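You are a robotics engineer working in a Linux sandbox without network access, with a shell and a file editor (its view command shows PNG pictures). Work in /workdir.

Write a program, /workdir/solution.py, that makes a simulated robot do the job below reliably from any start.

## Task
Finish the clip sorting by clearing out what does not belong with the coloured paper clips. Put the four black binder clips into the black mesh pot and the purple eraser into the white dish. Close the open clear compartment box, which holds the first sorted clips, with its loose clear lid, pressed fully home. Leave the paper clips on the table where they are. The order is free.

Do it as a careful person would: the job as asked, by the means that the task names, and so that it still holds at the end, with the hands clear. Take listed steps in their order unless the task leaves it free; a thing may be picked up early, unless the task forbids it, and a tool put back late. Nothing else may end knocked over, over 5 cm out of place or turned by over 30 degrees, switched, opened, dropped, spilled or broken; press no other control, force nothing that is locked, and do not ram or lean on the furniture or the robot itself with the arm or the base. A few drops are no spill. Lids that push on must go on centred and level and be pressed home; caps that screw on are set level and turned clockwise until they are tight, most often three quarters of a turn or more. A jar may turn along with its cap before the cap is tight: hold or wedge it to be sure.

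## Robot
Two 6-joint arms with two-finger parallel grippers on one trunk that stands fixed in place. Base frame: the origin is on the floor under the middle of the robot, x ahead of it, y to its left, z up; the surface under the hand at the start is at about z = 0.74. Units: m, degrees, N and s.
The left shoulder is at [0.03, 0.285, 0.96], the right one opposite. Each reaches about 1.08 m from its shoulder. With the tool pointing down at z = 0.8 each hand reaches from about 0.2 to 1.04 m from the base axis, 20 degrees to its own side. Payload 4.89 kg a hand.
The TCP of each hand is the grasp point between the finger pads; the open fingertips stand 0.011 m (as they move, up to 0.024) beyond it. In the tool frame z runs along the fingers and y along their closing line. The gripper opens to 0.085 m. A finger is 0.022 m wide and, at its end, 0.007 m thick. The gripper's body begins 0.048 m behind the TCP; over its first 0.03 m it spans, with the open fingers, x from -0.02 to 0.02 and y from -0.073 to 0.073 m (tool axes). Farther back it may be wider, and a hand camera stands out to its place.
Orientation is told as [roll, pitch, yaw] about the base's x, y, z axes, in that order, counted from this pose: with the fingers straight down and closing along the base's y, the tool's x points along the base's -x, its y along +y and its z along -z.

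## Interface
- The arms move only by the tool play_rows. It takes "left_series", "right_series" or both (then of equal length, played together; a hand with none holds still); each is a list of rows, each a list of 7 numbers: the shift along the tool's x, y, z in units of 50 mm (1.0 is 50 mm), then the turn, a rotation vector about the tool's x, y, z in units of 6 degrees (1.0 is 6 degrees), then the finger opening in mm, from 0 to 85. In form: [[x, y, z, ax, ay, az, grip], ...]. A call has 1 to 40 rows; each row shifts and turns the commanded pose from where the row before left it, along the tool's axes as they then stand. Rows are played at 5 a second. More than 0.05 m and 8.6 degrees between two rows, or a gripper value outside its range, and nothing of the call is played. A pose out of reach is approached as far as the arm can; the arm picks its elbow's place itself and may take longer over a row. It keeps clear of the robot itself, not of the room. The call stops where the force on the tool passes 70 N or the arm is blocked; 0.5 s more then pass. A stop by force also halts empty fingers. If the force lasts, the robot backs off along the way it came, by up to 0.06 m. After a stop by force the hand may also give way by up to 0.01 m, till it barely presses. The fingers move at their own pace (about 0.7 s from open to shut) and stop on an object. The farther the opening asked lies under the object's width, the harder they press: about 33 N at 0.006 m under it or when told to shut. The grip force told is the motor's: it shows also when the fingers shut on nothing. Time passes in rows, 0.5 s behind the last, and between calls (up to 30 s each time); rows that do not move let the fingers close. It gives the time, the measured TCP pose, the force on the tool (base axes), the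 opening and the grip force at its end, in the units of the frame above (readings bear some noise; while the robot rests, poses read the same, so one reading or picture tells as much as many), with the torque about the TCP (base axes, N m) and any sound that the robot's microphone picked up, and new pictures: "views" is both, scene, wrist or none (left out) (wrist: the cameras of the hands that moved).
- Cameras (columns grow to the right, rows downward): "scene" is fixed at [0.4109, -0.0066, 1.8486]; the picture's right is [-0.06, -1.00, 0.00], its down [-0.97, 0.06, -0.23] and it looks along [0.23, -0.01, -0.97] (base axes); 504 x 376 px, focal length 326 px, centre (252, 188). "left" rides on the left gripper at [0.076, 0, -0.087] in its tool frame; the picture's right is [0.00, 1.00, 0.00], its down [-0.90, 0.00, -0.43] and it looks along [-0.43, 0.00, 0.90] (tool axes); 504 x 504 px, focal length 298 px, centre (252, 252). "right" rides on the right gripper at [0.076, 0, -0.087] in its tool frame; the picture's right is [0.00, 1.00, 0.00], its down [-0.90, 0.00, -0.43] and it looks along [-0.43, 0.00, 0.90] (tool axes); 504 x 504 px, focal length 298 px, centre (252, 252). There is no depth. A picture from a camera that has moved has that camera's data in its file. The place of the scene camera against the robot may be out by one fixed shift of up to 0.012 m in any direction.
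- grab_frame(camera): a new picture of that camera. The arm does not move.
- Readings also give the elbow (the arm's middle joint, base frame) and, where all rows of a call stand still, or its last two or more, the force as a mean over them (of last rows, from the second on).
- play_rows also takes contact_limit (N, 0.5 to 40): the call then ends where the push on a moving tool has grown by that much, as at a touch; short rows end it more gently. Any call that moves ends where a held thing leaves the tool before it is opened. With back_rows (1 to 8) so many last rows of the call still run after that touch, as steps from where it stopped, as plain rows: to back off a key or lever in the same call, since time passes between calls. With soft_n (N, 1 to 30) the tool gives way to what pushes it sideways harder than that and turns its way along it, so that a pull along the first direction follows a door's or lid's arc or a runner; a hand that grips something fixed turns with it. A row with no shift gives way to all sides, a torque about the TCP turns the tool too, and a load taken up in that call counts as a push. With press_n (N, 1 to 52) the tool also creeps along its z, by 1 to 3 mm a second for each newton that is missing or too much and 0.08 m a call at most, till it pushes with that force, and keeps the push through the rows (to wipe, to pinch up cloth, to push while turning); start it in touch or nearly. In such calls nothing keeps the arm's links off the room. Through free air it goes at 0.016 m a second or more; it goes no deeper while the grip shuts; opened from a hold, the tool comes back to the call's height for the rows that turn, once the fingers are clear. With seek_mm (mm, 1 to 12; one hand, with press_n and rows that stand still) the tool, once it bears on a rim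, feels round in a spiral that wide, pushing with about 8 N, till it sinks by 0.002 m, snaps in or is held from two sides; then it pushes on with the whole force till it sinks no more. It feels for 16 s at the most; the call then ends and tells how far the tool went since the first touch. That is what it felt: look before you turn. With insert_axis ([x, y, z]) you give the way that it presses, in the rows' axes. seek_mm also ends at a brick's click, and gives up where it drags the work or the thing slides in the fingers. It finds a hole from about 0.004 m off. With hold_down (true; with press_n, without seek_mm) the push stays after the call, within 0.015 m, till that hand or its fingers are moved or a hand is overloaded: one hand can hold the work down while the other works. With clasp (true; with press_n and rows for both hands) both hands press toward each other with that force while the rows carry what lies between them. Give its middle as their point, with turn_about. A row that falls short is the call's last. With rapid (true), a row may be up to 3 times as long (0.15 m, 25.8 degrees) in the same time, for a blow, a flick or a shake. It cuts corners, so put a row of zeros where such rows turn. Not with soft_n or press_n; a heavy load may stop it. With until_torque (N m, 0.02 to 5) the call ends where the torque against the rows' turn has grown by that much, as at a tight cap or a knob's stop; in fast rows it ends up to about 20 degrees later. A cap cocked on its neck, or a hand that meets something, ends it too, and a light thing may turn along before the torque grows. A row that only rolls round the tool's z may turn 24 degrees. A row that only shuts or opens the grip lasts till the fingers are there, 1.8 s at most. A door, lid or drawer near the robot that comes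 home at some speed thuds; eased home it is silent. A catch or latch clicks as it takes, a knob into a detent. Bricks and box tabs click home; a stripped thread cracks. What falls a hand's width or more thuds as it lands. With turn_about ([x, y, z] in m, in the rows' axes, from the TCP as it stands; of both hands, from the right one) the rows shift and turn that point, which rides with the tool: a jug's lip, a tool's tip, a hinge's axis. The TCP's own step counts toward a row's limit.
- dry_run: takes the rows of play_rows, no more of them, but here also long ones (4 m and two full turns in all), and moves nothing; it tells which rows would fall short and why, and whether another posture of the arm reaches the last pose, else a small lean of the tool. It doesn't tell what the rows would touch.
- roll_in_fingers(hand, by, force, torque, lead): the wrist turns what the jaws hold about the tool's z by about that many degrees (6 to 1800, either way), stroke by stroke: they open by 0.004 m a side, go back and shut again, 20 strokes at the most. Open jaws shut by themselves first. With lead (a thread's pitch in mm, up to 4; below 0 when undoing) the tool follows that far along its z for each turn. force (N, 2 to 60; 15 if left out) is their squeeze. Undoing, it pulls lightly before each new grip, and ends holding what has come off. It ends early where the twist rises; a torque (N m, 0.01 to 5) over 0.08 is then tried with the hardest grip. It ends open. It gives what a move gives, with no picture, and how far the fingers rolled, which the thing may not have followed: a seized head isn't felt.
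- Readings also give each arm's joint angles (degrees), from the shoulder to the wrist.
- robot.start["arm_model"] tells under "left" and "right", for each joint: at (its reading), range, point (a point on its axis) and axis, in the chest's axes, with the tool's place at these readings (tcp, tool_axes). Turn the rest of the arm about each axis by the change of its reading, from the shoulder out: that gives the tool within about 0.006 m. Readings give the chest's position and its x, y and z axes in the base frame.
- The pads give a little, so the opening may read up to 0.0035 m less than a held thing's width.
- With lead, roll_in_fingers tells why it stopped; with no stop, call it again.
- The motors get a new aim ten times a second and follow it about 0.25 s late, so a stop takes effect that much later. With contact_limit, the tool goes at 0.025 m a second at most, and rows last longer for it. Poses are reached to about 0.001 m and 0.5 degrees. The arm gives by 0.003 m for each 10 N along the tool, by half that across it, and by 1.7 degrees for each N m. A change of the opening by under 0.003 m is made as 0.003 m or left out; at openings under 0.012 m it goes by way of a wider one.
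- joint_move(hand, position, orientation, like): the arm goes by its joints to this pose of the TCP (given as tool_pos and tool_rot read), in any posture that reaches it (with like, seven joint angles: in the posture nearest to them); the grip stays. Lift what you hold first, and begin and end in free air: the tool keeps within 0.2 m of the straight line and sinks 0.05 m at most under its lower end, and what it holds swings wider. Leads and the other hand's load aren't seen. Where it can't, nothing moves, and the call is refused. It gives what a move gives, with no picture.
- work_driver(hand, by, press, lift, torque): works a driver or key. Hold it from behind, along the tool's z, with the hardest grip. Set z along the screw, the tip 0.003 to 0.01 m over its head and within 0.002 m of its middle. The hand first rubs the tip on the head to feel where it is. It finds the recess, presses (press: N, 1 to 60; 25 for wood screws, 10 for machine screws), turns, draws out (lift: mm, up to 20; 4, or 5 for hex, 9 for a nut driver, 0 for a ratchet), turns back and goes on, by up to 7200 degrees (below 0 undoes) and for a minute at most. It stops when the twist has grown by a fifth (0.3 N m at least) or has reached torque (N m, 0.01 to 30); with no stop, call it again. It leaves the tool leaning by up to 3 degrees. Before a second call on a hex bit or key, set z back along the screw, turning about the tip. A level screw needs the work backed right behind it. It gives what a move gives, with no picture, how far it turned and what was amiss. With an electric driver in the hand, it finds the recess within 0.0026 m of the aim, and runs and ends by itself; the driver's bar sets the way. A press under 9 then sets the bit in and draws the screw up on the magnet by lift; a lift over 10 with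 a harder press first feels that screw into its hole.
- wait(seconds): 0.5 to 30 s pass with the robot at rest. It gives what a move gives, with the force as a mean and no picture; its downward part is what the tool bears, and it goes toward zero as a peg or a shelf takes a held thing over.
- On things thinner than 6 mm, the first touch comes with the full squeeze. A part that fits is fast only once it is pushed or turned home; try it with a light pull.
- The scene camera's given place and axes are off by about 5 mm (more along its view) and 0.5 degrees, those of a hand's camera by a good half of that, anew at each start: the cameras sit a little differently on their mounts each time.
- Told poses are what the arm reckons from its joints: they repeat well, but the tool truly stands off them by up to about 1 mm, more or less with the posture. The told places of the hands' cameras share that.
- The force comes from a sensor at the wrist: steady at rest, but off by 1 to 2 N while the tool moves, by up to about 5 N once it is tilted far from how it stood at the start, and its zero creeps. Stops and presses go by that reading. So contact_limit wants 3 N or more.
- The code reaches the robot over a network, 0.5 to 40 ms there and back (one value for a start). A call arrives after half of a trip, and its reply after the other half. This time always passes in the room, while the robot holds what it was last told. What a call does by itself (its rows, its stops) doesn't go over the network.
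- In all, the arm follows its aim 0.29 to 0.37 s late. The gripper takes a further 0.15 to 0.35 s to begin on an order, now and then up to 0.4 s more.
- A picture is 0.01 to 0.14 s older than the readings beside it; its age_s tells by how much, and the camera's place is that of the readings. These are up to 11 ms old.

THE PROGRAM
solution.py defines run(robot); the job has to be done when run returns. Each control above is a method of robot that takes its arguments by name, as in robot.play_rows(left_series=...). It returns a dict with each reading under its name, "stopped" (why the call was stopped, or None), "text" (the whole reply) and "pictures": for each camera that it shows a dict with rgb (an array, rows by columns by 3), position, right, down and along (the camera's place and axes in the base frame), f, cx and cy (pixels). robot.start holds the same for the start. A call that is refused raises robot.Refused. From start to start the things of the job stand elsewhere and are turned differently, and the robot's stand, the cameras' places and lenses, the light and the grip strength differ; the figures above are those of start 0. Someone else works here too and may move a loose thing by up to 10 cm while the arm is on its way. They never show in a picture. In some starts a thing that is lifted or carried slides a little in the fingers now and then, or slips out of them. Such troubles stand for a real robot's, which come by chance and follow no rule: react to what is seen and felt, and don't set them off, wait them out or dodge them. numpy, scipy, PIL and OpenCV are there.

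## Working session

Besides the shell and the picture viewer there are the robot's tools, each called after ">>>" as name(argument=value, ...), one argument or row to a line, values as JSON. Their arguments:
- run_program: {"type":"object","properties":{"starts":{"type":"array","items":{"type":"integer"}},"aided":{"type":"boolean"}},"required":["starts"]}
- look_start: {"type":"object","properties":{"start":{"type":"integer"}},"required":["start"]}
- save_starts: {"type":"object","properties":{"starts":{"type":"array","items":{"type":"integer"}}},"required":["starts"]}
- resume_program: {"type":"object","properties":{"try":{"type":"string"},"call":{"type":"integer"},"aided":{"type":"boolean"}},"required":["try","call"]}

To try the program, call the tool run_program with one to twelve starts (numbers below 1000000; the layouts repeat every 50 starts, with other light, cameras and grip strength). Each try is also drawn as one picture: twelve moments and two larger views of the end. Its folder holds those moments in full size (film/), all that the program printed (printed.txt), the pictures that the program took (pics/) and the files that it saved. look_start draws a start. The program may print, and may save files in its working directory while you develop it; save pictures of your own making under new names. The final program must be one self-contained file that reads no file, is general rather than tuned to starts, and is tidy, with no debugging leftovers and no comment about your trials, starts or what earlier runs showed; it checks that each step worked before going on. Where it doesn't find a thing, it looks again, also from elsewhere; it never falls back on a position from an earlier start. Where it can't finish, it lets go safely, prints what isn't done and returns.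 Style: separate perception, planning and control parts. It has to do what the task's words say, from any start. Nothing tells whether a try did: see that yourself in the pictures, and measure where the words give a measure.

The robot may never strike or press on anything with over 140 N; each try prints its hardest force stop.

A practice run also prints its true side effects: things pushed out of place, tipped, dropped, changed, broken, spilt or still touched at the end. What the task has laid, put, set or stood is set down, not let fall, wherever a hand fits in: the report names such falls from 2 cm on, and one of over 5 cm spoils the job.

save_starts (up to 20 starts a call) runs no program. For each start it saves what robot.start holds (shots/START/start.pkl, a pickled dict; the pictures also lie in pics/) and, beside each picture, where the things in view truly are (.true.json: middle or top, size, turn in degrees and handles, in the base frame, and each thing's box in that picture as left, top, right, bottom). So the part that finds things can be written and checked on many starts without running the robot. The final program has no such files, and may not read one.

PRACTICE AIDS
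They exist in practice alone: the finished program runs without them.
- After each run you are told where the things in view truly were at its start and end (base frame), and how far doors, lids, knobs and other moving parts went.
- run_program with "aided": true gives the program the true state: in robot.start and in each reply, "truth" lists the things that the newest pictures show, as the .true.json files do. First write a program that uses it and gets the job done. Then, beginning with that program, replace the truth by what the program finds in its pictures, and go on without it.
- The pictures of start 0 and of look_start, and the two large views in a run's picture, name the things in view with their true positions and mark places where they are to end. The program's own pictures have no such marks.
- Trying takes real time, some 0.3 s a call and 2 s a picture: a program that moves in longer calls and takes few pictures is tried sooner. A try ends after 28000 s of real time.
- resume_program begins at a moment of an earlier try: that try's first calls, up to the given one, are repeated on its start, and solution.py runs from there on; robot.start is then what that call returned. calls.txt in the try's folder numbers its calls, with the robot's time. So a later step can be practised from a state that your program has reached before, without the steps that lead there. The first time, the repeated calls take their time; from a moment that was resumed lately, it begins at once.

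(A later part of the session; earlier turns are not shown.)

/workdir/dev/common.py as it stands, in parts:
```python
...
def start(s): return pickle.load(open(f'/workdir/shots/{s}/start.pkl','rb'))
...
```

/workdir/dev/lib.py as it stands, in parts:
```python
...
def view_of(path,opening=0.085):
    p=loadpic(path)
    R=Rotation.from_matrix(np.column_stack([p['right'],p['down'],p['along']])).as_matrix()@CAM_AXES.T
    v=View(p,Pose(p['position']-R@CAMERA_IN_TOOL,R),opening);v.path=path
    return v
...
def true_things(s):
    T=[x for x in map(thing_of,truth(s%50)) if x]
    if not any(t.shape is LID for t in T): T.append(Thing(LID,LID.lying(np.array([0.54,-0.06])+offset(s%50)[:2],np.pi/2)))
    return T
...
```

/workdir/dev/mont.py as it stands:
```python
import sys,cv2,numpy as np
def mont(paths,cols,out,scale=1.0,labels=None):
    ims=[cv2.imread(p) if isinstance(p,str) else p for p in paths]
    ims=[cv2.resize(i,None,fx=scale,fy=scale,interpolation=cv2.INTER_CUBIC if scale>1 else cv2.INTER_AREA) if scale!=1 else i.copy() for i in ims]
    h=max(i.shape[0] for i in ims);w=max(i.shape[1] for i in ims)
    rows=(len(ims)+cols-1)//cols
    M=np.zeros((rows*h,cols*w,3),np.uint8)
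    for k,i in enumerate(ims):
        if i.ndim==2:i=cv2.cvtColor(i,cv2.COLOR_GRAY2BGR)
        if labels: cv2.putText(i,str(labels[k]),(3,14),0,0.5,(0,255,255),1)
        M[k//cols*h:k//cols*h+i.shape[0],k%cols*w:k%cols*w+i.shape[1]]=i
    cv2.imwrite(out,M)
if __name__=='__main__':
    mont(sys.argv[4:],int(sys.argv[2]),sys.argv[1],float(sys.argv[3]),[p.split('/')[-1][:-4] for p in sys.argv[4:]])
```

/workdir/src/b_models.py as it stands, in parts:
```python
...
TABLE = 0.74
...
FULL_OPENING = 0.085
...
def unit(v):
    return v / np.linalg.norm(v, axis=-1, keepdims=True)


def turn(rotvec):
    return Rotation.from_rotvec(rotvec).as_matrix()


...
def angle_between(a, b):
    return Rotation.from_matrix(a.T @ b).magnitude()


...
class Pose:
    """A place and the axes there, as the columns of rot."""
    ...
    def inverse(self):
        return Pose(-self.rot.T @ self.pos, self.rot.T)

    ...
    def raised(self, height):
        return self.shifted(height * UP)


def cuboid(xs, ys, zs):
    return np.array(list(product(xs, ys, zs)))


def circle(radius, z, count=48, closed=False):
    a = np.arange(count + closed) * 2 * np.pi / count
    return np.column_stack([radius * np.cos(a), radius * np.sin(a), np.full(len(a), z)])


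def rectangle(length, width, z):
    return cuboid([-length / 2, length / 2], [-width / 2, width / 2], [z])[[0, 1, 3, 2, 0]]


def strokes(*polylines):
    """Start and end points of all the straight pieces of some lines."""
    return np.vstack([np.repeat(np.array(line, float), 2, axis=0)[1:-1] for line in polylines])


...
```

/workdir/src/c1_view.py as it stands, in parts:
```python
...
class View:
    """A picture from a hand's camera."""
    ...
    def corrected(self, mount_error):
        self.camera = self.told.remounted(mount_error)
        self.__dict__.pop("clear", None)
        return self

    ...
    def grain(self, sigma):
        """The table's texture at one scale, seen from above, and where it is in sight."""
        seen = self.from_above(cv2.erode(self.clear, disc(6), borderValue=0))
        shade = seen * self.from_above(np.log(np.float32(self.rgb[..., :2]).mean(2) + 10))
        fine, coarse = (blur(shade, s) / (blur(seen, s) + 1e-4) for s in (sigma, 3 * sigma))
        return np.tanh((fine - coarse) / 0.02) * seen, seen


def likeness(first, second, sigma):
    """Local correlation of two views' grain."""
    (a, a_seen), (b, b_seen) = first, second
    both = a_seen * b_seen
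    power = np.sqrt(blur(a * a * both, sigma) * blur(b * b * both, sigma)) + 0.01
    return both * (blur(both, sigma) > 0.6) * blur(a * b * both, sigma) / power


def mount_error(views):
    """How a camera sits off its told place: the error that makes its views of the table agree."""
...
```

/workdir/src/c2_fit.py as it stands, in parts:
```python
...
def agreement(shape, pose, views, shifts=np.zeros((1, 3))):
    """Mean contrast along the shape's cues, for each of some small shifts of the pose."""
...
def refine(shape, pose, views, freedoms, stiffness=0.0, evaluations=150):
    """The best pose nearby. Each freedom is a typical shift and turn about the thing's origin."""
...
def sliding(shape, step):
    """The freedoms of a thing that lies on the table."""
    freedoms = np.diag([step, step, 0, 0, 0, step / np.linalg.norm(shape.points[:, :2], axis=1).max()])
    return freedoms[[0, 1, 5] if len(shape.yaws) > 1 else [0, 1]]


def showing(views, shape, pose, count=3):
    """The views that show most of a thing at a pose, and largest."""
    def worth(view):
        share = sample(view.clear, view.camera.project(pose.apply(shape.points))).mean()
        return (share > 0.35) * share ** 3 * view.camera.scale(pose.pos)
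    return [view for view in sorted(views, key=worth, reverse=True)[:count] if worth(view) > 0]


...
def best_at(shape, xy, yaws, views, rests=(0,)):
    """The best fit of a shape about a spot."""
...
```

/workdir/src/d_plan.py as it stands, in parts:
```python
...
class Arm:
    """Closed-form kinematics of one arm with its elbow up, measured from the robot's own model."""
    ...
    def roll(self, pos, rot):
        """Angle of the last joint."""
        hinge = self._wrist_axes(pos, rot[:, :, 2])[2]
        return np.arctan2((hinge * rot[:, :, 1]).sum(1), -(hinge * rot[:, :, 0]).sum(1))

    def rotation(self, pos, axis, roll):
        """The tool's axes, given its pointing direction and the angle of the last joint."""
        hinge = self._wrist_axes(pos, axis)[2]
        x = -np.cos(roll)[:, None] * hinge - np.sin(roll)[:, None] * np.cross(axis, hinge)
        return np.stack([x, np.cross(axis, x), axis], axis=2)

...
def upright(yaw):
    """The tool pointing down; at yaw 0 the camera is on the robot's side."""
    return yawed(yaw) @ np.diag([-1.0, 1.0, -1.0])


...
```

```bash
cd /workdir; cat > src/e_control.py <<'E'
# ======================================================================= control

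ROW_TIME, ROW_SHIFT, ROW_TURN, MOST_ROWS = 0.2, 0.05, np.radians(6), 40
FREE_SPEED, CARRY_SPEED, NEAR_SPEED = 0.22, 0.14, 0.06
TURN_SPEED = np.radians(38)


class Setback(Exception):
    """A step did not work out; the job has to look again and try anew."""


class Hand:
    """One arm with its gripper and its camera."""

    def __init__(self, robot, name):
        self.robot, self.name = robot, name
        self.arm = Arm(robot.start["arm_model"][name], np.array(robot.start["chest position"]))
        self.reading = robot.start
        self.opening = FULL_OPENING         # as asked
        self.grasp = None                   # while it holds something
        self.mount_error = np.zeros(6)

    def read(self, quantity):
        return np.array(self.reading[f"{self.name}_{quantity}"], float)

    @property
    def pose(self):
        rot = Rotation.from_euler("xyz", self.read("tool_rot"), degrees=True).as_matrix()
        return Pose(self.read("tool_pos"), rot @ upright(0.0))

    @property
    def width(self):
        return float(self.read("gripper_width"))

    def look(self):
        picture = self.robot.grab_frame(camera=self.name)["pictures"][self.name]
        return View(picture, self.pose, self.width).corrected(self.mount_error)

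    def _play(self, steps, **options):
        """Plays steps given in the tool's own frame, and tells whether they all ran."""
        rows = [[*(step.pos / ROW_SHIFT).tolist(), *(Rotation.from_matrix(step.rot).as_rotvec() / ROW_TURN).tolist(),
                 1000 * float(self.opening)] for step in steps]
        for first in range(0, len(rows), MOST_ROWS):
            self.reading = self.robot.play_rows(**{f"{self.name}_series": rows[first:first + MOST_ROWS]}, **options)
            if self.grasp and self.width < self.grasp.width - 0.005:
                raise Setback(f"the {self.grasp.load.shape.name} slipped from the fingers")
            if self.reading["stopped"]:
                return False
        return True

    def _steps(self, goals, speed):
        poses = [self.pose]
        for goal in goals:
            poses += timed(self.arm, poses[-1], goal, speed * ROW_TIME, TURN_SPEED * ROW_TIME)
        return [before.inverse() @ after for before, after in zip(poses, poses[1:])]

    def move(self, *goals, speed=NEAR_SPEED, tolerance=0.0015):
        """Goes through the poses and makes sure that it has come to the last."""
        for _ in range(3):
            if not self._play(self._steps(goals, speed)):
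                raise Setback(f"the {self.name} arm was stopped: {self.reading['stopped']}")
            miss = np.linalg.norm(self.pose.pos - goals[-1].pos) + 0.1 * angle_between(self.pose.rot, goals[-1].rot)
            if miss < tolerance:
                return
            if miss > 0.03:
                break
            goals, speed = goals[-1:], NEAR_SPEED
        if miss > tolerance + 0.004:
            raise Setback(f"the {self.name} arm fell short of its pose")

    def feel(self, goal, force=4.0, speed=0.025):
        """Creeps toward a pose, and tells whether it touched something on the way."""
        return not self._play(self._steps([goal], speed), contact_limit=force)

    def press(self, force):
        """Pushes along the fingers, and tells whether a snap was heard."""
        self._play([STILL] * 6, press_n=force)
        return any(line.startswith("heard") and "snap" in line for line in self.reading["text"].splitlines())

    def set_opening(self, opening):
        self.opening = np.clip(opening, 0, FULL_OPENING)
        self._play([STILL] * 2)

    def close_on(self, grasp):
        """Shuts the fingers, and tells whether they stopped at the width of the thing."""
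        self.set_opening(grasp.width - 0.009)
        if abs(self.width - grasp.width) < 0.0035:
            self.grasp = grasp
        return self.grasp is not None

    def let_go(self, spread):
        self.grasp = None
        self.set_opening(self.width + spread)


E
python3 - <<'E'
s=open('/workdir/src/b_models.py').read()
s=s.replace('''def cuboid(''','''STILL = Pose(np.zeros(3), np.eye(3))


def cuboid(''',1)
open('/workdir/src/b_models.py','w').write(s)
s=open('/workdir/src/d_plan.py').read()
s+='''def between(arm, start, goal, shares):
    """Places and axes on the way between two poses. The wrist rolls the way that stays within its range."""
    pos, rot = np.array([start.pos, goal.pos]), np.array([start.rot, goal.rot])
    mix = np.column_stack([1 - shares, shares])
    return mix @ pos, arm.rotation(mix @ pos, unit(mix @ rot[:, :, 2]), mix @ arm.roll(pos, rot))


def timed(arm, start, goal, longest_shift, widest_turn):
    """Poses, one for each row, that ease from start to goal."""
    rot = between(arm, start, goal, np.linspace(0, 1, 13))[1]
    swing = 12 * max(angle_between(a, b) for a, b in zip(rot, rot[1:]))
    count = int(np.ceil(1.5 * max(np.linalg.norm(goal.pos - start.pos) / longest_shift, swing / widest_turn, 1e-3)))
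    time = np.arange(1, count + 1) / count
    return [Pose(*pose) for pose in zip(*between(arm, start, goal, time ** 2 * (3 - 2 * time)))]


def overview(x, y, height, yaw=0.0, lean=0.0):
    return Pose(np.array([x, y, TABLE + height]), upright(np.radians(yaw)) @ turn([0, np.radians(lean), 0]))


def survey_poses(side):
    """Poses from which one hand's camera sees its half of the table, from all sides and heights."""
    return [overview(0.44, 0.16 * side, 0.34), overview(0.62, 0.13 * side, 0.34),
            overview(0.79, 0.11 * side, 0.34), overview(0.85, 0.11 * side, 0.34, lean=-15),
            overview(0.72, 0.11 * side, 0.36, yaw=90 * side), overview(0.56, 0.14 * side, 0.24, yaw=-80 * side)]


def parked(side):
    return overview(0.34, 0.42 * side, 0.46)


'''
open('/workdir/src/d_plan.py','w').write(s)
E
cat > dev/build.sh <<'E'
#!/bin/bash
cd /workdir; cat src/[a-e]*.py ${1:-src/f_job.py} > solution.py; python3 -c "import solution" && wc -l solution.py
E
chmod +x dev/build.sh
cat > dev/job_survey.py <<'E'
def run(robot):
    hands=[Hand(robot,n) for n in('left','right')]
    hands[1].move(hands[1].pose.raised(1.2-hands[1].pose.pos[2]),parked(-1),speed=FREE_SPEED,tolerance=0.01)
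    for h in hands:
        s=h.arm.side
        h.move(h.pose.raised(1.2-h.pose.pos[2]),overview(0.44,0.16*s,0.44),speed=FREE_SPEED,tolerance=0.01)
        for p in survey_poses(s):
            h.move(p,speed=FREE_SPEED,tolerance=0.01);h.look()
        h.move(parked(s),speed=FREE_SPEED,tolerance=0.01)
    print(h.reading['time_s'])
E
dev/build.sh dev/job_survey.py; python3 -c "
from solution import *
p=survey_poses(1)
print(p[3].rot.round(2),p[4].rot.round(2))"
```

```text
908 solution.py
[[-0.97  0.    0.26]
 [ 0.    1.    0.  ]
 [-0.26  0.   -0.97]] [[-0. -1.  0.]
 [-1.  0.  0.]
 [ 0.  0. -1.]]
```

>>> run_program(
  starts=[0,3,6,9,12,18,20,26],
)

```text
start 0: the program ran to its end; ended at 58 s after 29 calls; force stops 0; side effects: none; picture: runs/009_start0/film.png
truly, at the start (base frame, m): compartment box middle [0.49, 0.103, 0.75], turned -90.0 degrees; binder clip middle [0.849, -0.104, 0.748], turned -92.0 degrees; pen pot middle [0.61, -0.233, 0.789], turned 86.0 degrees; binder clip middle [0.769, -0.009, 0.748], turned -139.0 degrees; binder clip middle [0.81, 0.26, 0.748], turned -178.0 degrees; binder clip middle [0.662, 0.024, 0.748], turned -162.0 degrees; eraser middle [1.001, 0.213, 0.746], turned -164.0 degrees; weighing dish middle [0.994, -0.27, 0.752], turned -13.0 degrees; tare key middle [0.718, -0.325, 0.757], slid to -0.0 (shut 0.0, open 0.002); power key middle [0.718, -0.245, 0.757], slid to -0.0 (shut 0.0, open 0.002); counting scale middle [0.76, -0.285, 0.751], turned -90.0 degrees; paper clip middle [0.503, 0.13, 0.743], turned -90.0 degrees; paper clip middle [0.477, 0.131, 0.743], turned -90.0 degrees; paper clip middle [0.503, 0.069, 0.743], turned -90.0 degrees; paper clip middle [0.477, 0.069, 0.743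], turned -90.0 degrees; pick-up magnet middle [0.75, -0.51, 0.77], turned -90.0 degrees
truly, at the end (base frame, m): compartment box middle [0.49, 0.103, 0.75], turned -90.0 degrees; binder clip middle [0.849, -0.104, 0.748], turned -92.0 degrees; pen pot middle [0.61, -0.233, 0.789], turned 86.0 degrees; binder clip middle [0.769, -0.009, 0.748], turned -139.0 degrees; binder clip middle [0.81, 0.26, 0.748], turned -178.0 degrees; binder clip middle [0.662, 0.024, 0.748], turned -162.0 degrees; eraser middle [1.001, 0.213, 0.746], turned -164.0 degrees; weighing dish middle [0.994, -0.27, 0.752], turned -13.0 degrees
truly, parts that move: tare key slides from 0 (shut) to 2 (open) mm: -0 at the start, -0 to -0 on the way, -0 at the end; power key slides from 0 (shut) to 2 (open) mm: -0 at the start, -0 to -0 on the way, -0 at the end
58.1

start 3: the program ran to its end; ended at 58 s after 29 calls; force stops 0; side effects: none; picture: runs/009_start3/film.png
truly, at the start (base frame, m): compartment box middle [0.49, 0.103, 0.75], turned -90.0 degrees; binder clip middle [0.888, -0.13, 0.748], turned 175.0 degrees; pen pot middle [0.599, -0.269, 0.789], turned 65.0 degrees; binder clip middle [0.811, 0.005, 0.748], turned 0.0 degrees; binder clip middle [0.868, 0.246, 0.748], turned -46.0 degrees; binder clip middle [0.68, 0.058, 0.748], turned 16.0 degrees; eraser middle [0.987, 0.199, 0.746], turned 142.0 degrees; weighing dish middle [0.796, -0.115, 0.752], turned -123.0 degrees; power key middle [0.718, -0.245, 0.757], slid to -0.0 (shut 0.0, open 0.002); tare key middle [0.718, -0.325, 0.757], slid to -0.0 (shut 0.0, open 0.002); box lid middle [0.54, -0.06, 0.743], turned -90.0 degrees; counting scale middle [0.76, -0.285, 0.751], turned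 -90.0 degrees; paper clip middle [0.503, 0.13, 0.743], turned -90.0 degrees; paper clip middle [0.477, 0.131, 0.743], turned -90.0 degrees; paper clip middle [0.503, 0.069, 0.743], turned -90.0 degrees; paper clip middle [0.477, 0.069, 0.743], turned -90.0 degrees
truly, at the end (base frame, m): compartment box middle [0.49, 0.103, 0.75], turned -90.0 degrees; binder clip middle [0.888, -0.13, 0.748], turned 175.0 degrees; pen pot middle [0.599, -0.269, 0.789], turned 65.0 degrees; binder clip middle [0.811, 0.005, 0.748], turned 0.0 degrees; binder clip middle [0.868, 0.246, 0.748], turned -46.0 degrees; binder clip middle [0.68, 0.058, 0.748], turned 16.0 degrees; eraser middle [0.987, 0.199, 0.746], turned 142.0 degrees; weighing dish middle [0.796, -0.115, 0.752], turned -123.0 degrees
truly, parts that move: power key slides from 0 (shut) to 2 (open) mm: -0 at the start, -0 to -0 on the way, -0 at the end; tare key slides from 0 (shut) to 2 (open) mm: -0 at the start, -0 to -0 on the way, -0 at the end; blue-edged board turns from 4 (shut) to -50 (open) degrees: 0 at the start, 0 to 0 on the way, 0 at the end
58.2

start 6: the program ran to its end; ended at 56 s after 29 calls; force stops 0; side effects: none; picture: runs/009_start6/film.png
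truly, at the start (base frame, m): compartment box middle [0.34, 0.053, 0.75], turned -90.0 degrees; binder clip middle [0.727, -0.156, 0.748], turned 111.0 degrees; pen pot middle [0.58, -0.18, 0.789], turned 142.0 degrees; binder clip middle [0.65, -0.06, 0.748], turned -60.0 degrees; binder clip middle [0.655, 0.152, 0.748], turned 122.0 degrees; binder clip middle [0.556, -0.018, 0.748], turned 36.0 degrees; eraser middle [0.791, 0.188, 0.746], turned -38.0 degrees; weighing dish middle [0.92, -0.192, 0.752], turned -108.0 degrees; short cardboard screen middle [0.888, -0.546, 0.935], turned -90.0 degrees; tare key middle [0.568, -0.375, 0.757], slid to -0.0 (shut 0.0, open 0.002); counting scale middle [0.61, -0.335, 0.751], turned -90.0 degrees; power key middle [0.568, -0.295, 0.757], slid to -0.0 (shut 0.0, open 0.002); outer white lead middle [0.718, 0.355, 0.743]; paper clip middle [0.746, 0.045, 0.741], turned -116.0 degrees; paper clip middle [0.763, 0.056, 0.743], turned -149.0 degrees; inner white lead middle [0.708, 0.377, 0.743]
truly, at the end (base frame, m): compartment box middle [0.34, 0.053, 0.75], turned -90.0 degrees; binder clip middle [0.727, -0.156, 0.748], turned 111.0 degrees; pen pot middle [0.58, -0.18, 0.789], turned 142.0 degrees; binder clip middle [0.65, -0.06, 0.748], turned -60.0 degrees; binder clip middle [0.655, 0.152, 0.748], turned 122.0 degrees; binder clip middle [0.556, -0.018, 0.748], turned 36.0 degrees; eraser middle [0.791, 0.188, 0.746], turned -38.0 degrees; weighing dish middle [0.92, -0.192, 0.752], turned -108.0 degrees
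truly, parts that move: tare key slides from 0 (shut) to 2 (open) mm: -0 at the start, -0 to -0 on the way, -0 at the end; power key slides from 0 (shut) to 2 (open) mm: -0 at the start, -0 to -0 on the way, -0 at the end; blue-edged board turns from 4 (shut) to -50 (open) degrees: 0 at the start, 0 to 0 on the way, 0 at the end
56.0

start 9: the program ran to its end; ended at 56 s after 29 calls; force stops 0; side effects: none; picture: runs/009_start9/film.png
truly, at the start (base frame, m): compartment box middle [0.54, 0.153, 0.75], turned -90.0 degrees; binder clip middle [0.957, -0.03, 0.748], turned -69.0 degrees; pen pot middle [0.557, -0.179, 0.789], turned -143.0 degrees; binder clip middle [0.801, 0.028, 0.748], turned -66.0 degrees; binder clip middle [0.901, 0.238, 0.748], turned 167.0 degrees; binder clip middle [0.752, 0.099, 0.748], turned 44.0 degrees; eraser middle [0.81, 0.313, 0.746], turned 175.0 degrees; weighing dish middle [1.068, -0.168, 0.752], turned -74.0 degrees; paper clip middle [0.527, 0.181, 0.743], turned -90.0 degrees; paper clip middle [0.553, 0.181, 0.743], turned -90.0 degrees; box lid middle [0.59, -0.01, 0.743], turned -90.0 degrees; paper clip middle [0.527, 0.119, 0.743], turned -90.0 degrees; paper clip middle [0.553, 0.119, 0.743], turned -90.0 degrees; power key middle [0.768, -0.195, 0.757], slid to -0.0 (shut 0.0, open 0.002); tare key middle [0.768, -0.275, 0.757], slid to -0.0 (shut 0.0, open 0.002); counting scale middle [0.81, -0.235, 0.751], turned -90.0 degrees
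truly, at the end (base frame, m): compartment box middle [0.54, 0.153, 0.75], turned -90.0 degrees; binder clip middle [0.957, -0.03, 0.748], turned -69.0 degrees; pen pot middle [0.557, -0.179, 0.789], turned -143.0 degrees; binder clip middle [0.801, 0.028, 0.748], turned -66.0 degrees; binder clip middle [0.901, 0.238, 0.748], turned 167.0 degrees; binder clip middle [0.752, 0.099, 0.748], turned 44.0 degrees; eraser middle [0.81, 0.313, 0.746], turned 175.0 degrees; weighing dish middle [1.068, -0.168, 0.752], turned -74.0 degrees
truly, parts that move: power key slides from 0 (shut) to 2 (open) mm: -0 at the start, -0 to -0 on the way, -0 at the end; tare key slides from 0 (shut) to 2 (open) mm: -0 at the start, -0 to -0 on the way, -0 at the end
56.4

start 12: the program ran to its end; ended at 56 s after 29 calls; force stops 0; side effects: none; picture: runs/009_start12/film.png
truly, at the start (base frame, m): compartment box middle [0.34, 0.053, 0.75], turned -90.0 degrees; binder clip middle [0.762, -0.111, 0.748], turned -83.0 degrees; pen pot middle [0.522, -0.183, 0.789], turned -103.0 degrees; binder clip middle [0.672, -0.055, 0.748], turned -121.0 degrees; binder clip middle [0.677, 0.197, 0.748], turned 30.0 degrees; binder clip middle [0.416, -0.03, 0.748], turned 87.0 degrees; eraser middle [0.605, 0.116, 0.746], turned 133.0 degrees; weighing dish middle [0.921, -0.088, 0.752], turned -134.0 degrees; outer white lead middle [0.718, 0.355, 0.743]; inner white lead middle [0.708, 0.377, 0.743]; power key middle [0.568, -0.295, 0.757], slid to -0.0 (shut 0.0, open 0.002); tare key middle [0.568, -0.375, 0.757], slid to -0.0 (shut 0.0, open 0.002); counting scale middle [0.61, -0.335, 0.751], turned -90.0 degrees; blue-edged board middle [0.987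, 0.275, 0.948], turned to 0.0 degrees (shut 4.0, open -50.0); paper clip middle [0.763, 0.056, 0.743], turned -149.0 degrees; paper clip middle [0.746, 0.045, 0.741], turned -116.0 degrees
truly, at the end (base frame, m): compartment box middle [0.34, 0.053, 0.75], turned -90.0 degrees; binder clip middle [0.762, -0.111, 0.748], turned -83.0 degrees; pen pot middle [0.522, -0.183, 0.789], turned -103.0 degrees; binder clip middle [0.672, -0.055, 0.748], turned -121.0 degrees; binder clip middle [0.677, 0.197, 0.748], turned 30.0 degrees; binder clip middle [0.416, -0.03, 0.748], turned 87.0 degrees; eraser middle [0.605, 0.116, 0.746], turned 133.0 degrees; weighing dish middle [0.921, -0.088, 0.752], turned -134.0 degrees
truly, parts that move: power key slides from 0 (shut) to 2 (open) mm: -0 at the start, -0 to -0 on the way, -0 at the end; tare key slides from 0 (shut) to 2 (open) mm: -0 at the start, -0 to -0 on the way, -0 at the end; blue-edged board turns from 4 (shut) to -50 (open) degrees: 0 at the start, 0 to 0 on the way, 0 at the end
56.3

start 18: the program ran to its end; ended at 56 s after 29 calls; force stops 0; side effects: none; picture: runs/009_start18/film.png
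truly, at the start (base frame, m): compartment box middle [0.44, 0.103, 0.75], turned -90.0 degrees; binder clip middle [0.825, -0.114, 0.748], turned 105.0 degrees; pen pot middle [0.434, -0.271, 0.789], turned 13.0 degrees; binder clip middle [0.693, -0.039, 0.748], turned 91.0 degrees; binder clip middle [0.797, 0.268, 0.748], turned -53.0 degrees; binder clip middle [0.673, 0.04, 0.748], turned 67.0 degrees; eraser middle [0.67, 0.115, 0.746], turned -84.0 degrees; weighing dish middle [0.994, -0.08, 0.752], turned 111.0 degrees; power key middle [0.668, -0.245, 0.757], slid to -0.0 (shut 0.0, open 0.002); tare key middle [0.668, -0.325, 0.757], slid to -0.0 (shut 0.0, open 0.002); box lid middle [0.49, -0.06, 0.743], turned -90.0 degrees; paper clip middle [0.453, 0.131, 0.743], turned -90.0 degrees; paper clip middle [0.427, 0.131, 0.743], turned -90.0 degrees; counting scale middle [0.71, -0.285, 0.751], turned -90.0 degrees; paper clip middle [0.453, 0.069, 0.743], turned -90.0 degrees; paper clip middle [0.427, 0.069, 0.743], turned -90.0 degrees
truly, at the end (base frame, m): compartment box middle [0.44, 0.103, 0.75], turned -90.0 degrees; binder clip middle [0.825, -0.114, 0.748], turned 105.0 degrees; pen pot middle [0.434, -0.271, 0.789], turned 13.0 degrees; binder clip middle [0.693, -0.039, 0.748], turned 91.0 degrees; binder clip middle [0.797, 0.268, 0.748], turned -53.0 degrees; binder clip middle [0.673, 0.04, 0.748], turned 67.0 degrees; eraser middle [0.67, 0.115, 0.746], turned -84.0 degrees; weighing dish middle [0.994, -0.08, 0.752], turned 111.0 degrees
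truly, parts that move: power key slides from 0 (shut) to 2 (open) mm: -0 at the start, -0 to -0 on the way, -0 at the end; tare key slides from 0 (shut) to 2 (open) mm: -0 at the start, -0 to -0 on the way, -0 at the end; blue-edged board turns from 4 (shut) to -50 (open) degrees: 0 at the start, 0 to 0 on the way, 0 at the end
56.5

start 20: the program ran to its end; ended at 57 s after 29 calls; force stops 0; side effects: none; picture: runs/009_start20/film.png
truly, at the start (base frame, m): compartment box middle [0.49, 0.053, 0.75], turned -90.0 degrees; binder clip middle [0.844, -0.208, 0.748], turned -5.0 degrees; pen pot middle [0.535, -0.365, 0.789], turned -174.0 degrees; binder clip middle [0.775, -0.098, 0.748], turned -41.0 degrees; binder clip middle [0.823, 0.147, 0.748], turned -40.0 degrees; binder clip middle [0.673, -0.047, 0.748], turned -94.0 degrees; eraser middle [0.989, 0.131, 0.746], turned 74.0 degrees; weighing dish middle [0.877, -0.327, 0.752], turned 85.0 degrees; tare key middle [0.718, -0.375, 0.757], slid to -0.0 (shut 0.0, open 0.002); power key middle [0.718, -0.295, 0.757], slid to -0.0 (shut 0.0, open 0.002); paper clip middle [0.503, 0.08, 0.743], turned -90.0 degrees; counting scale middle [0.76, -0.335, 0.751], turned -90.0 degrees; paper clip middle [0.477, 0.081, 0.743], turned -90.0 degrees; paper clip middle [0.503, 0.019, 0.743], turned -90.0 degrees; pick-up magnet middle [0.75, -0.56, 0.77], turned -90.0 degrees; paper clip middle [0.477, 0.019, 0.743], turned -90.0 degrees
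truly, at the end (base frame, m): compartment box middle [0.49, 0.053, 0.75], turned -90.0 degrees; binder clip middle [0.844, -0.208, 0.748], turned -5.0 degrees; pen pot middle [0.535, -0.365, 0.789], turned -174.0 degrees; binder clip middle [0.775, -0.098, 0.748], turned -41.0 degrees; binder clip middle [0.823, 0.147, 0.748], turned -40.0 degrees; binder clip middle [0.673, -0.047, 0.748], turned -94.0 degrees; eraser middle [0.989, 0.131, 0.746], turned 74.0 degrees; weighing dish middle [0.877, -0.327, 0.752], turned 85.0 degrees
truly, parts that move: tare key slides from 0 (shut) to 2 (open) mm: -0 at the start, -0 to -0 on the way, -0 at the end; power key slides from 0 (shut) to 2 (open) mm: -0 at the start, -0 to -0 on the way, -0 at the end
57.1

start 26: the program ran to its end; ended at 56 s after 29 calls; force stops 0; side effects: none; picture: runs/009_start26/film.png
truly, at the start (base frame, m): compartment box middle [0.49, 0.053, 0.75], turned -90.0 degrees; binder clip middle [0.833, -0.118, 0.748], turned 23.0 degrees; pen pot middle [0.604, -0.379, 0.789], turned -176.0 degrees; binder clip middle [0.765, -0.048, 0.748], turned 58.0 degrees; binder clip middle [0.809, 0.17, 0.748], turned -92.0 degrees; binder clip middle [0.61, -0.033, 0.748], turned -130.0 degrees; eraser middle [1.012, 0.095, 0.746], turned -55.0 degrees; weighing dish middle [0.949, -0.289, 0.752], turned 39.0 degrees; paper clip middle [0.503, 0.081, 0.743], turned -90.0 degrees; paper clip middle [0.477, 0.081, 0.743], turned -90.0 degrees; paper clip middle [0.503, 0.019, 0.743], turned -90.0 degrees; paper clip middle [0.477, 0.019, 0.743], turned -90.0 degrees; box lid middle [0.54, -0.11, 0.743], turned -90.0 degrees
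truly, at the end (base frame, m): compartment box middle [0.49, 0.053, 0.75], turned -90.0 degrees; binder clip middle [0.833, -0.118, 0.748], turned 23.0 degrees; pen pot middle [0.604, -0.379, 0.789], turned -176.0 degrees; binder clip middle [0.765, -0.048, 0.748], turned 58.0 degrees; binder clip middle [0.809, 0.17, 0.748], turned -92.0 degrees; binder clip middle [0.61, -0.033, 0.748], turned -130.0 degrees; eraser middle [1.012, 0.095, 0.746], turned -55.0 degrees; weighing dish middle [0.949, -0.289, 0.752], turned 39.0 degrees
truly, parts that move: blue-edged board turns from 4 (shut) to -50 (open) degrees: 0 at the start, 0 to 0 on the way, 0 at the end; power key slides from 0 (shut) to 2 (open) mm: -0 at the start, -0 to -0 on the way, -0 at the end; tare key slides from 0 (shut) to 2 (open) mm: -0 at the start, -0 to -0 on the way, -0 at the end
56.2
```

```bash
cd /workdir/dev; cat > t7.py <<'E'
from lib import *
STARTS=(0,3,6,9,12,18,20,26)
def calibrated(s,fresh=False):
  V=[]
  for side in('left','right'):
    W=[view_of(f) for f in sorted(glob.glob(f'/workdir/runs/009_start{s}/pics/0*_{side}.png'))[1:]]
    c=f'/tmp/cal9_{s}{side}.npy'
    if fresh or not os.path.exists(c):
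        t=time.time();e=mount_error(W);np.save(c,e);print(s,side,(e[:3]*1000).round(1),np.degrees(e[3:]).round(2),'%.0fs'%(time.time()-t),end=' | ')
    V+=[w.corrected(np.load(c)) for w in W]
  return V
def err(f,t): return f'{np.int32(((f.xy-t.xy)*1000).round(0))} {np.degrees(angle_between(f.pose.rot,t.pose.rot))*(len(f.shape.yaws)>1):.0f}'
if __name__=='__main__':
 for s in STARTS:
  V=calibrated(s,True);T=true_things(s);print()
  for W in (V[:6],V[6:]):
    o=[]
    for t in T:
        if t.shape in(BOX,LID,POT,DISH) and showing(W,t.shape,t.pose):
            f=best_at(t.shape,t.xy,[np.arctan2(t.pose.rot[1,0],t.pose.rot[0,0])],W);o.append(f'{t.shape.name} {f.score:.2f} {((f.xy-t.xy)*1000).round(1)}')
    print('    ',' | '.join(o))
E
python3 t7.py
```

```text
0 left [ 2.9 -0.8 -4.3] [ 0.25 -0.07  0.24] 7s | 0 right [ 0.6  0.4 -3. ] [-0.12 -0.23  0.11] 7s | 
     box 0.45 [0.5 0.9] | pot 0.20 [1.  4.4] | dish 0.53 [ 1.6 -0.9] | lid 0.36 [0.7 0.5]
     box 0.42 [ 0.1 -0.7] | pot 0.52 [ 0.6 -1.3] | dish 0.76 [ 1.3 -0.7] | lid 0.43 [ 0.4 -0.6]
3 left [ 2.8 -0.4 -6.8] [-0.17 -0.02  0.37] 7s | 3 right [-0.3 -0.4 -4. ] [ 0.24  0.1  -0.02] 6s | 
     box 0.35 [0.3 1.1] | dish 0.70 [-1.   0.7] | lid 0.26 [-0.1 -0. ]
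     box 0.32 [ 1.1 -1.1] | pot 0.44 [1.  0.5] | dish 0.69 [ 0.3 -0.1] | lid 0.34 [1.3 0.4]
6 left [ 1.5 -2.3  3.4] [0.01 0.   0.05] 7s | 6 right [-3.8  0.   0.5] [-0.03  0.03 -0.17] 7s | 
     box 0.43 [0.2 0.1] | pot 0.45 [-0.4  1.1] | dish 0.60 [ 0.3 -2. ] | lid 0.40 [ 0.1 -1.1]
     box 0.40 [ 0.6 -0.1] | pot 0.52 [ 1.3 -0.6] | dish 0.69 [0.7 1. ] | lid 0.33 [0.7 0.1]
9 left [ 0.6  0.5 -2.9] [-0.05 -0.12  0.22] 7s | 9 right [ 2.5 -0.9 -3.6] [-0.08 -0.   -0.07] 7s | 
     box 0.49 [-0.5 -0.4] | pot 0.40 [0.3 1.3] | dish 0.73 [ 0.7 -0.2] | lid 0.42 [-0.2 -0.6]
     box 0.40 [ 0.2 -0.7] | pot 0.39 [ 1.  -1.1] | dish 0.78 [ 2.6 -0.6] | lid 0.40 [ 0.6 -0.7]
12 left [1.1 3.  4.3] [-0.05  0.16  0.19] 7s | 12 right [-0.8 -2.2  6.5] [-0.07 -0.04 -0.01] 7s | 
     box 0.37 [-0.3  0.6] | pot 0.35 [-0.1  2.4] | dish 0.63 [-2.1  1.5] | lid 0.34 [-0.3 -0.5]
     box 0.42 [-0.3  0.4] | pot 0.51 [-1.  -0.3] | dish 0.68 [-2.4 -0.2] | lid 0.33 [-0.6  0.6]
18 left [ 1.9 -0.4  2.8] [ 0.07  0.09 -0.08] 7s | 18 right [ 1.7  0.2 -1.6] [-0.12 -0.   -0.03] 7s | 
     box 0.38 [ 0.5 -0.3] | pot 0.17 [2.8 1.8] | dish 0.62 [1.2 0.1] | lid 0.33 [ 0.4 -1.1]
     box 0.40 [0.4 0.3] | pot 0.29 [ 1.6 -1. ] | dish 0.57 [-2.  -0.1] | lid 0.39 [0.2 0.1]
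20 left [-2.  -0.4  7.6] [-0.21  0.04  0.04] 8s | 20 right [ 3.2 -2.  -1.8] [ 0.16 -0.2  -0.07] 8s | 
     box 0.42 [ 0.8 -0.5] | lid 0.23 [ 0.4 -0.8]
     box 0.44 [0.4 0.4] | pot 0.56 [1.  0.2] | dish 0.65 [ 1.5 -0.3] | lid 0.42 [0.7 0.7]
26 left [ 0.7 -0.1 -4.3] [ 0.01 -0.06  0.33] 7s | 26 right [2.4 1.5 1.7] [-0.    0.03 -0.02] 7s | 
     box 0.41 [-0.2  0.8] | dish 0.54 [ 1.2 -8.1] | lid 0.25 [-0.5  0. ]
     box 0.43 [0.7 2.6] | pot 0.58 [0.3 2.7] | dish 0.83 [-0.6  2.7] | lid 0.45 [0.4 2.4]
```

```bash
cd /workdir/dev; cat > t9.py <<'E'
from t7 import *
for s,k in((26,1),(26,0),(3,1)):
    W=calibrated(s)[6*k:6*k+6];e0=np.load(f'/tmp/cal9_{s}{("left","right")[k]}.npy')
    def q(e,sg):
        G=[w.corrected(e).grain(sg) for w in W];o=[]
        for i,j in((0,1),(1,2),(2,3),(1,4),(2,4),(0,5),(1,5),(4,5)):
            l=likeness(G[i],G[j],4+3*sg);o.append(l[l!=0].mean())
        return np.round(o,2)
    print(s,k)
    for d in(-3,-1.5,0,1.5,3): print(d,q(e0+[d/1000,0,0,0,0,0],1.0),q(e0+[0,d/1000,0,0,0,0],1.0))
W=calibrated(26)[6:];G=[w.grain(1.2) for w in W]
mont([u8(0.5+0.5*G[i][0])[::-1,::-1][100:520,150:650] for i in (1,4,5)]+[u8(likeness(G[i],G[j],8))[::-1,::-1][100:520,150:650] for i,j in((1,4),(1,5),(4,5))],3,'/workdir/view/h.png',1)
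E
python3 t9.py
```

```text
26 1
-3 [0.7  0.72 0.82 0.32 0.46 0.38 0.44 0.03] [0.71 0.74 0.83 0.39 0.48 0.41 0.5  0.43]
-1.5 [0.7  0.71 0.82 0.49 0.65 0.52 0.66 0.33] [0.7  0.72 0.83 0.54 0.65 0.53 0.66 0.52]
0 [0.7  0.71 0.82 0.58 0.73 0.56 0.74 0.58] [0.7  0.71 0.82 0.58 0.73 0.56 0.74 0.58]
1.5 [0.7  0.71 0.82 0.53 0.61 0.46 0.64 0.39] [0.68 0.7  0.82 0.47 0.64 0.46 0.68 0.54]
3 [0.69 0.71 0.82 0.38 0.41 0.3  0.42 0.08] [0.67 0.68 0.81 0.28 0.45 0.31 0.52 0.44]
26 0
-3 [0.72 0.69 0.71 0.34 0.39 0.29 0.34 0.03] [0.72 0.69 0.7  0.31 0.4  0.31 0.47 0.4 ]
-1.5 [0.72 0.69 0.71 0.52 0.6  0.43 0.56 0.3 ] [0.72 0.69 0.7  0.5  0.61 0.44 0.61 0.5 ]
0 [0.72 0.69 0.7  0.58 0.72 0.5  0.65 0.55] [0.72 0.69 0.7  0.58 0.72 0.5  0.65 0.55]
1.5 [0.72 0.69 0.71 0.49 0.61 0.43 0.56 0.34] [0.71 0.69 0.71 0.48 0.64 0.45 0.57 0.49]
3 [0.72 0.69 0.71 0.32 0.4  0.27 0.35 0.04] [0.7  0.67 0.7  0.28 0.44 0.32 0.43 0.41]
3 1
-3 [0.57 0.59 0.75 0.33 0.49 0.25 0.33 0.09] [0.58 0.61 0.75 0.35 0.45 0.31 0.42 0.34]
-1.5 [0.57 0.59 0.75 0.46 0.65 0.37 0.51 0.29] [0.58 0.6  0.75 0.47 0.61 0.4  0.55 0.39]
0 [0.57 0.59 0.75 0.52 0.69 0.45 0.63 0.44] [0.57 0.59 0.75 0.52 0.69 0.45 0.63 0.44]
1.5 [0.57 0.59 0.75 0.49 0.6  0.45 0.62 0.32] [0.55 0.58 0.75 0.47 0.65 0.42 0.6  0.42]
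3 [0.56 0.59 0.75 0.37 0.42 0.37 0.5  0.13] [0.54 0.57 0.76 0.33 0.5  0.33 0.49 0.35]
```

View /workdir/view/h.png

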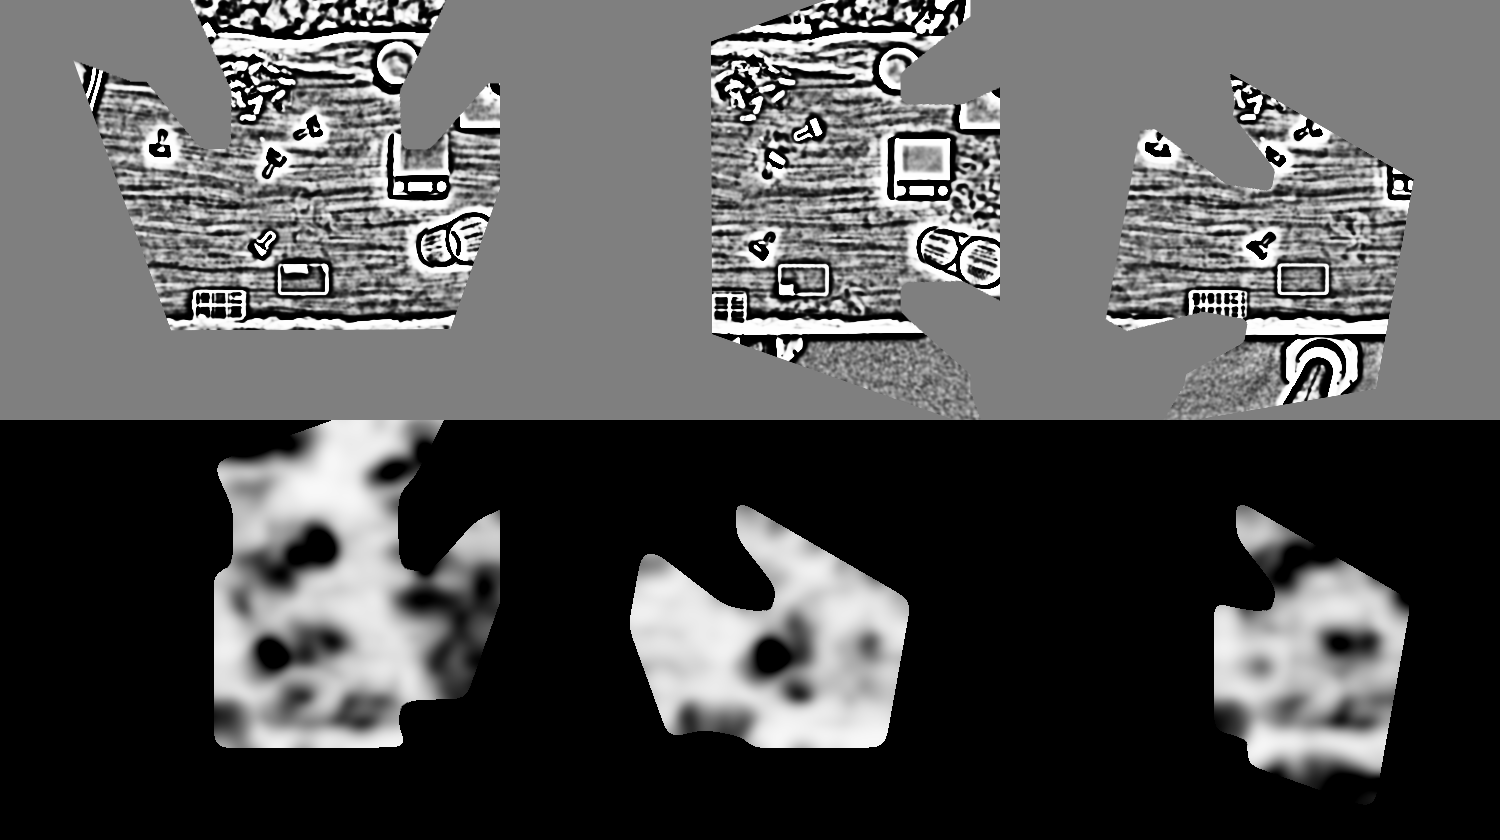

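```bash
cd /workdir/dev; cat > t10.py <<'E'
from t7 import *
def mk(name,p):
    p=np.array(p)/1000
    if name=='box': return [Cue("light_lines", strokes(rectangle(p[0],p[1],p[2])), solid=False),
          Cue("light_lines", strokes(cuboid([-0.044, 0.044], [0], [p[3]]),*cuboid([-p[4], p[4]], [-0.025, 0.025], [p[3]]).reshape(2, 2, 3)),solid=False),
          Cue("light_lines", strokes(rectangle(p[5],p[6],p[7])), solid=False, weight=0.5)]
    if name=='lid': return [Cue("light_lines", strokes(rectangle(p[0],p[1],p[2])), solid=False),Cue("light_lines", strokes(rectangle(p[3],p[4],p[5])), solid=False)]
    if name=='pot': return [Cue("colourless", strokes(circle(p[0],p[1], closed=True)), solid=False,coarseness=2.0),Cue("black", circle(p[2],p[3]), weight=0.5)]
    if name=='dish': return [Cue("white", np.vstack([circle(p[0], 0), circle(p[1],p[2])]))]
    if name=='eraser': return [Cue("purple", cuboid([-p[0],p[1]], [-p[2],p[2]], [-0.006, 0.006]), weight=2.0),Cue("purple_or_white", cuboid([-p[0],p[3]], [-p[2],p[2]], [-0.006, 0.006]))]
    if name=='binder clip': return [Cue("colourless", np.vstack([cuboid([p[0]], [-p[8],p[8]], [-p[1],p[1]]),cuboid([p[2]], [-p[8],p[8]], [-p[3],p[3]])])),
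          Cue("wiry", strokes([(0.018, -p[4], p[7]), (p[6]-0.003, -p[5], p[7]), (p[6], -0.003, p[7]), (p[6], 0.003, p[7]),(p[6]-0.003, p[5], p[7]), (0.018, p[4], p[7])]), solid=False, weight=0.5)]
P={'box':[92,54,21,19,15,92,54,0],'lid':[96,58,6,96,58,0],'pot':[38.5,96.5,39,2],'dish':[25,38.5,25],'eraser':[31,9,11,31],'binder clip':[-10,8,12,2,5,6,42,0,16]}
D=[]
for s in STARTS[:6]:
    V=calibrated(s)
    for k,side in enumerate(('left','right')):
        W=V[6*k:6*k+6]
        if s==0: W=W+[view_of(f).corrected(np.load(f'/tmp/cal9_0{side}.npy')) for f in sorted(glob.glob(f'/workdir/runs/004_start0/pics/0*_{side}.png'))[1:]]
        for t in true_things(s):
            w=[v for v in showing(W,t.shape,t.pose,5 if s==0 else 3)]
            if len(w)>=2: D.append([t.shape,t.pose,w,t,4 if s==0 else 1])
for sh in (BOX,LID,POT,DISH,ERASER,CLIP):
    E=[d for d in D if d[0] is sh];p=np.array(P[sh.name],float)
    for d in E:
        y=np.arctan2(d[1].rot[1,0],d[1].rot[0,0]);d[1]=best_at(sh,d[3].xy,[y],d[2]).pose
    def S(p):
        sh.cues=mk(sh.name,p);return sum(d[4]*agreement(sh,d[1],d[2])[0] for d in E)/sum(d[4] for d in E)
    s0=S(p)
    for st in (1,0.5,0.5,0.25):
        for i in range(len(p)):
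            c=[p+np.eye(len(p))[i]*st*k for k in(-2,-1,0,1,2)];p=max(c,key=S)
        S(p)
        for d in E: d[1]=refine(sh,d[1],d[2],sliding(sh,0.0007),evaluations=40).pose
    print(sh.name,p,'%.3f->%.3f'%(s0,S(p)),'offset in own frame',(np.median([d[3].pose.rot.T@(d[1].pos-d[3].pose.pos) for d in E],0)*1000).round(1),len(E))
E
time python3 t10.py
```

```text
box [91.5  53.75 20.   20.   15.25 89.75 52.    0.75] 0.442->0.522 offset in own frame [0.1 0.3 0. ] 12
lid [94.25 56.75  3.   94.25 56.75  3.  ] 0.366->0.533 offset in own frame [0.2 0.1 0. ] 10
pot [39.5 95.5 42.5  6. ] 0.448->0.569 offset in own frame [-0.5 -0.7  0. ] 9
dish [20.5  40.25 23.25] 0.659->0.829 offset in own frame [0.2 0.3 0. ] 12
eraser [28.   5.5 10.5 30.5] 0.604->0.695 offset in own frame [-0.  -0.1  0. ] 11
binder clip [-9.    8.   11.    3.    5.5   6.   40.5   0.25 16.  ] 0.548->0.584 offset in own frame [ 0.7 -0.2  0.1] 48
real	0m35.730s
user	0m30.758s
sys	0m0.876s
```

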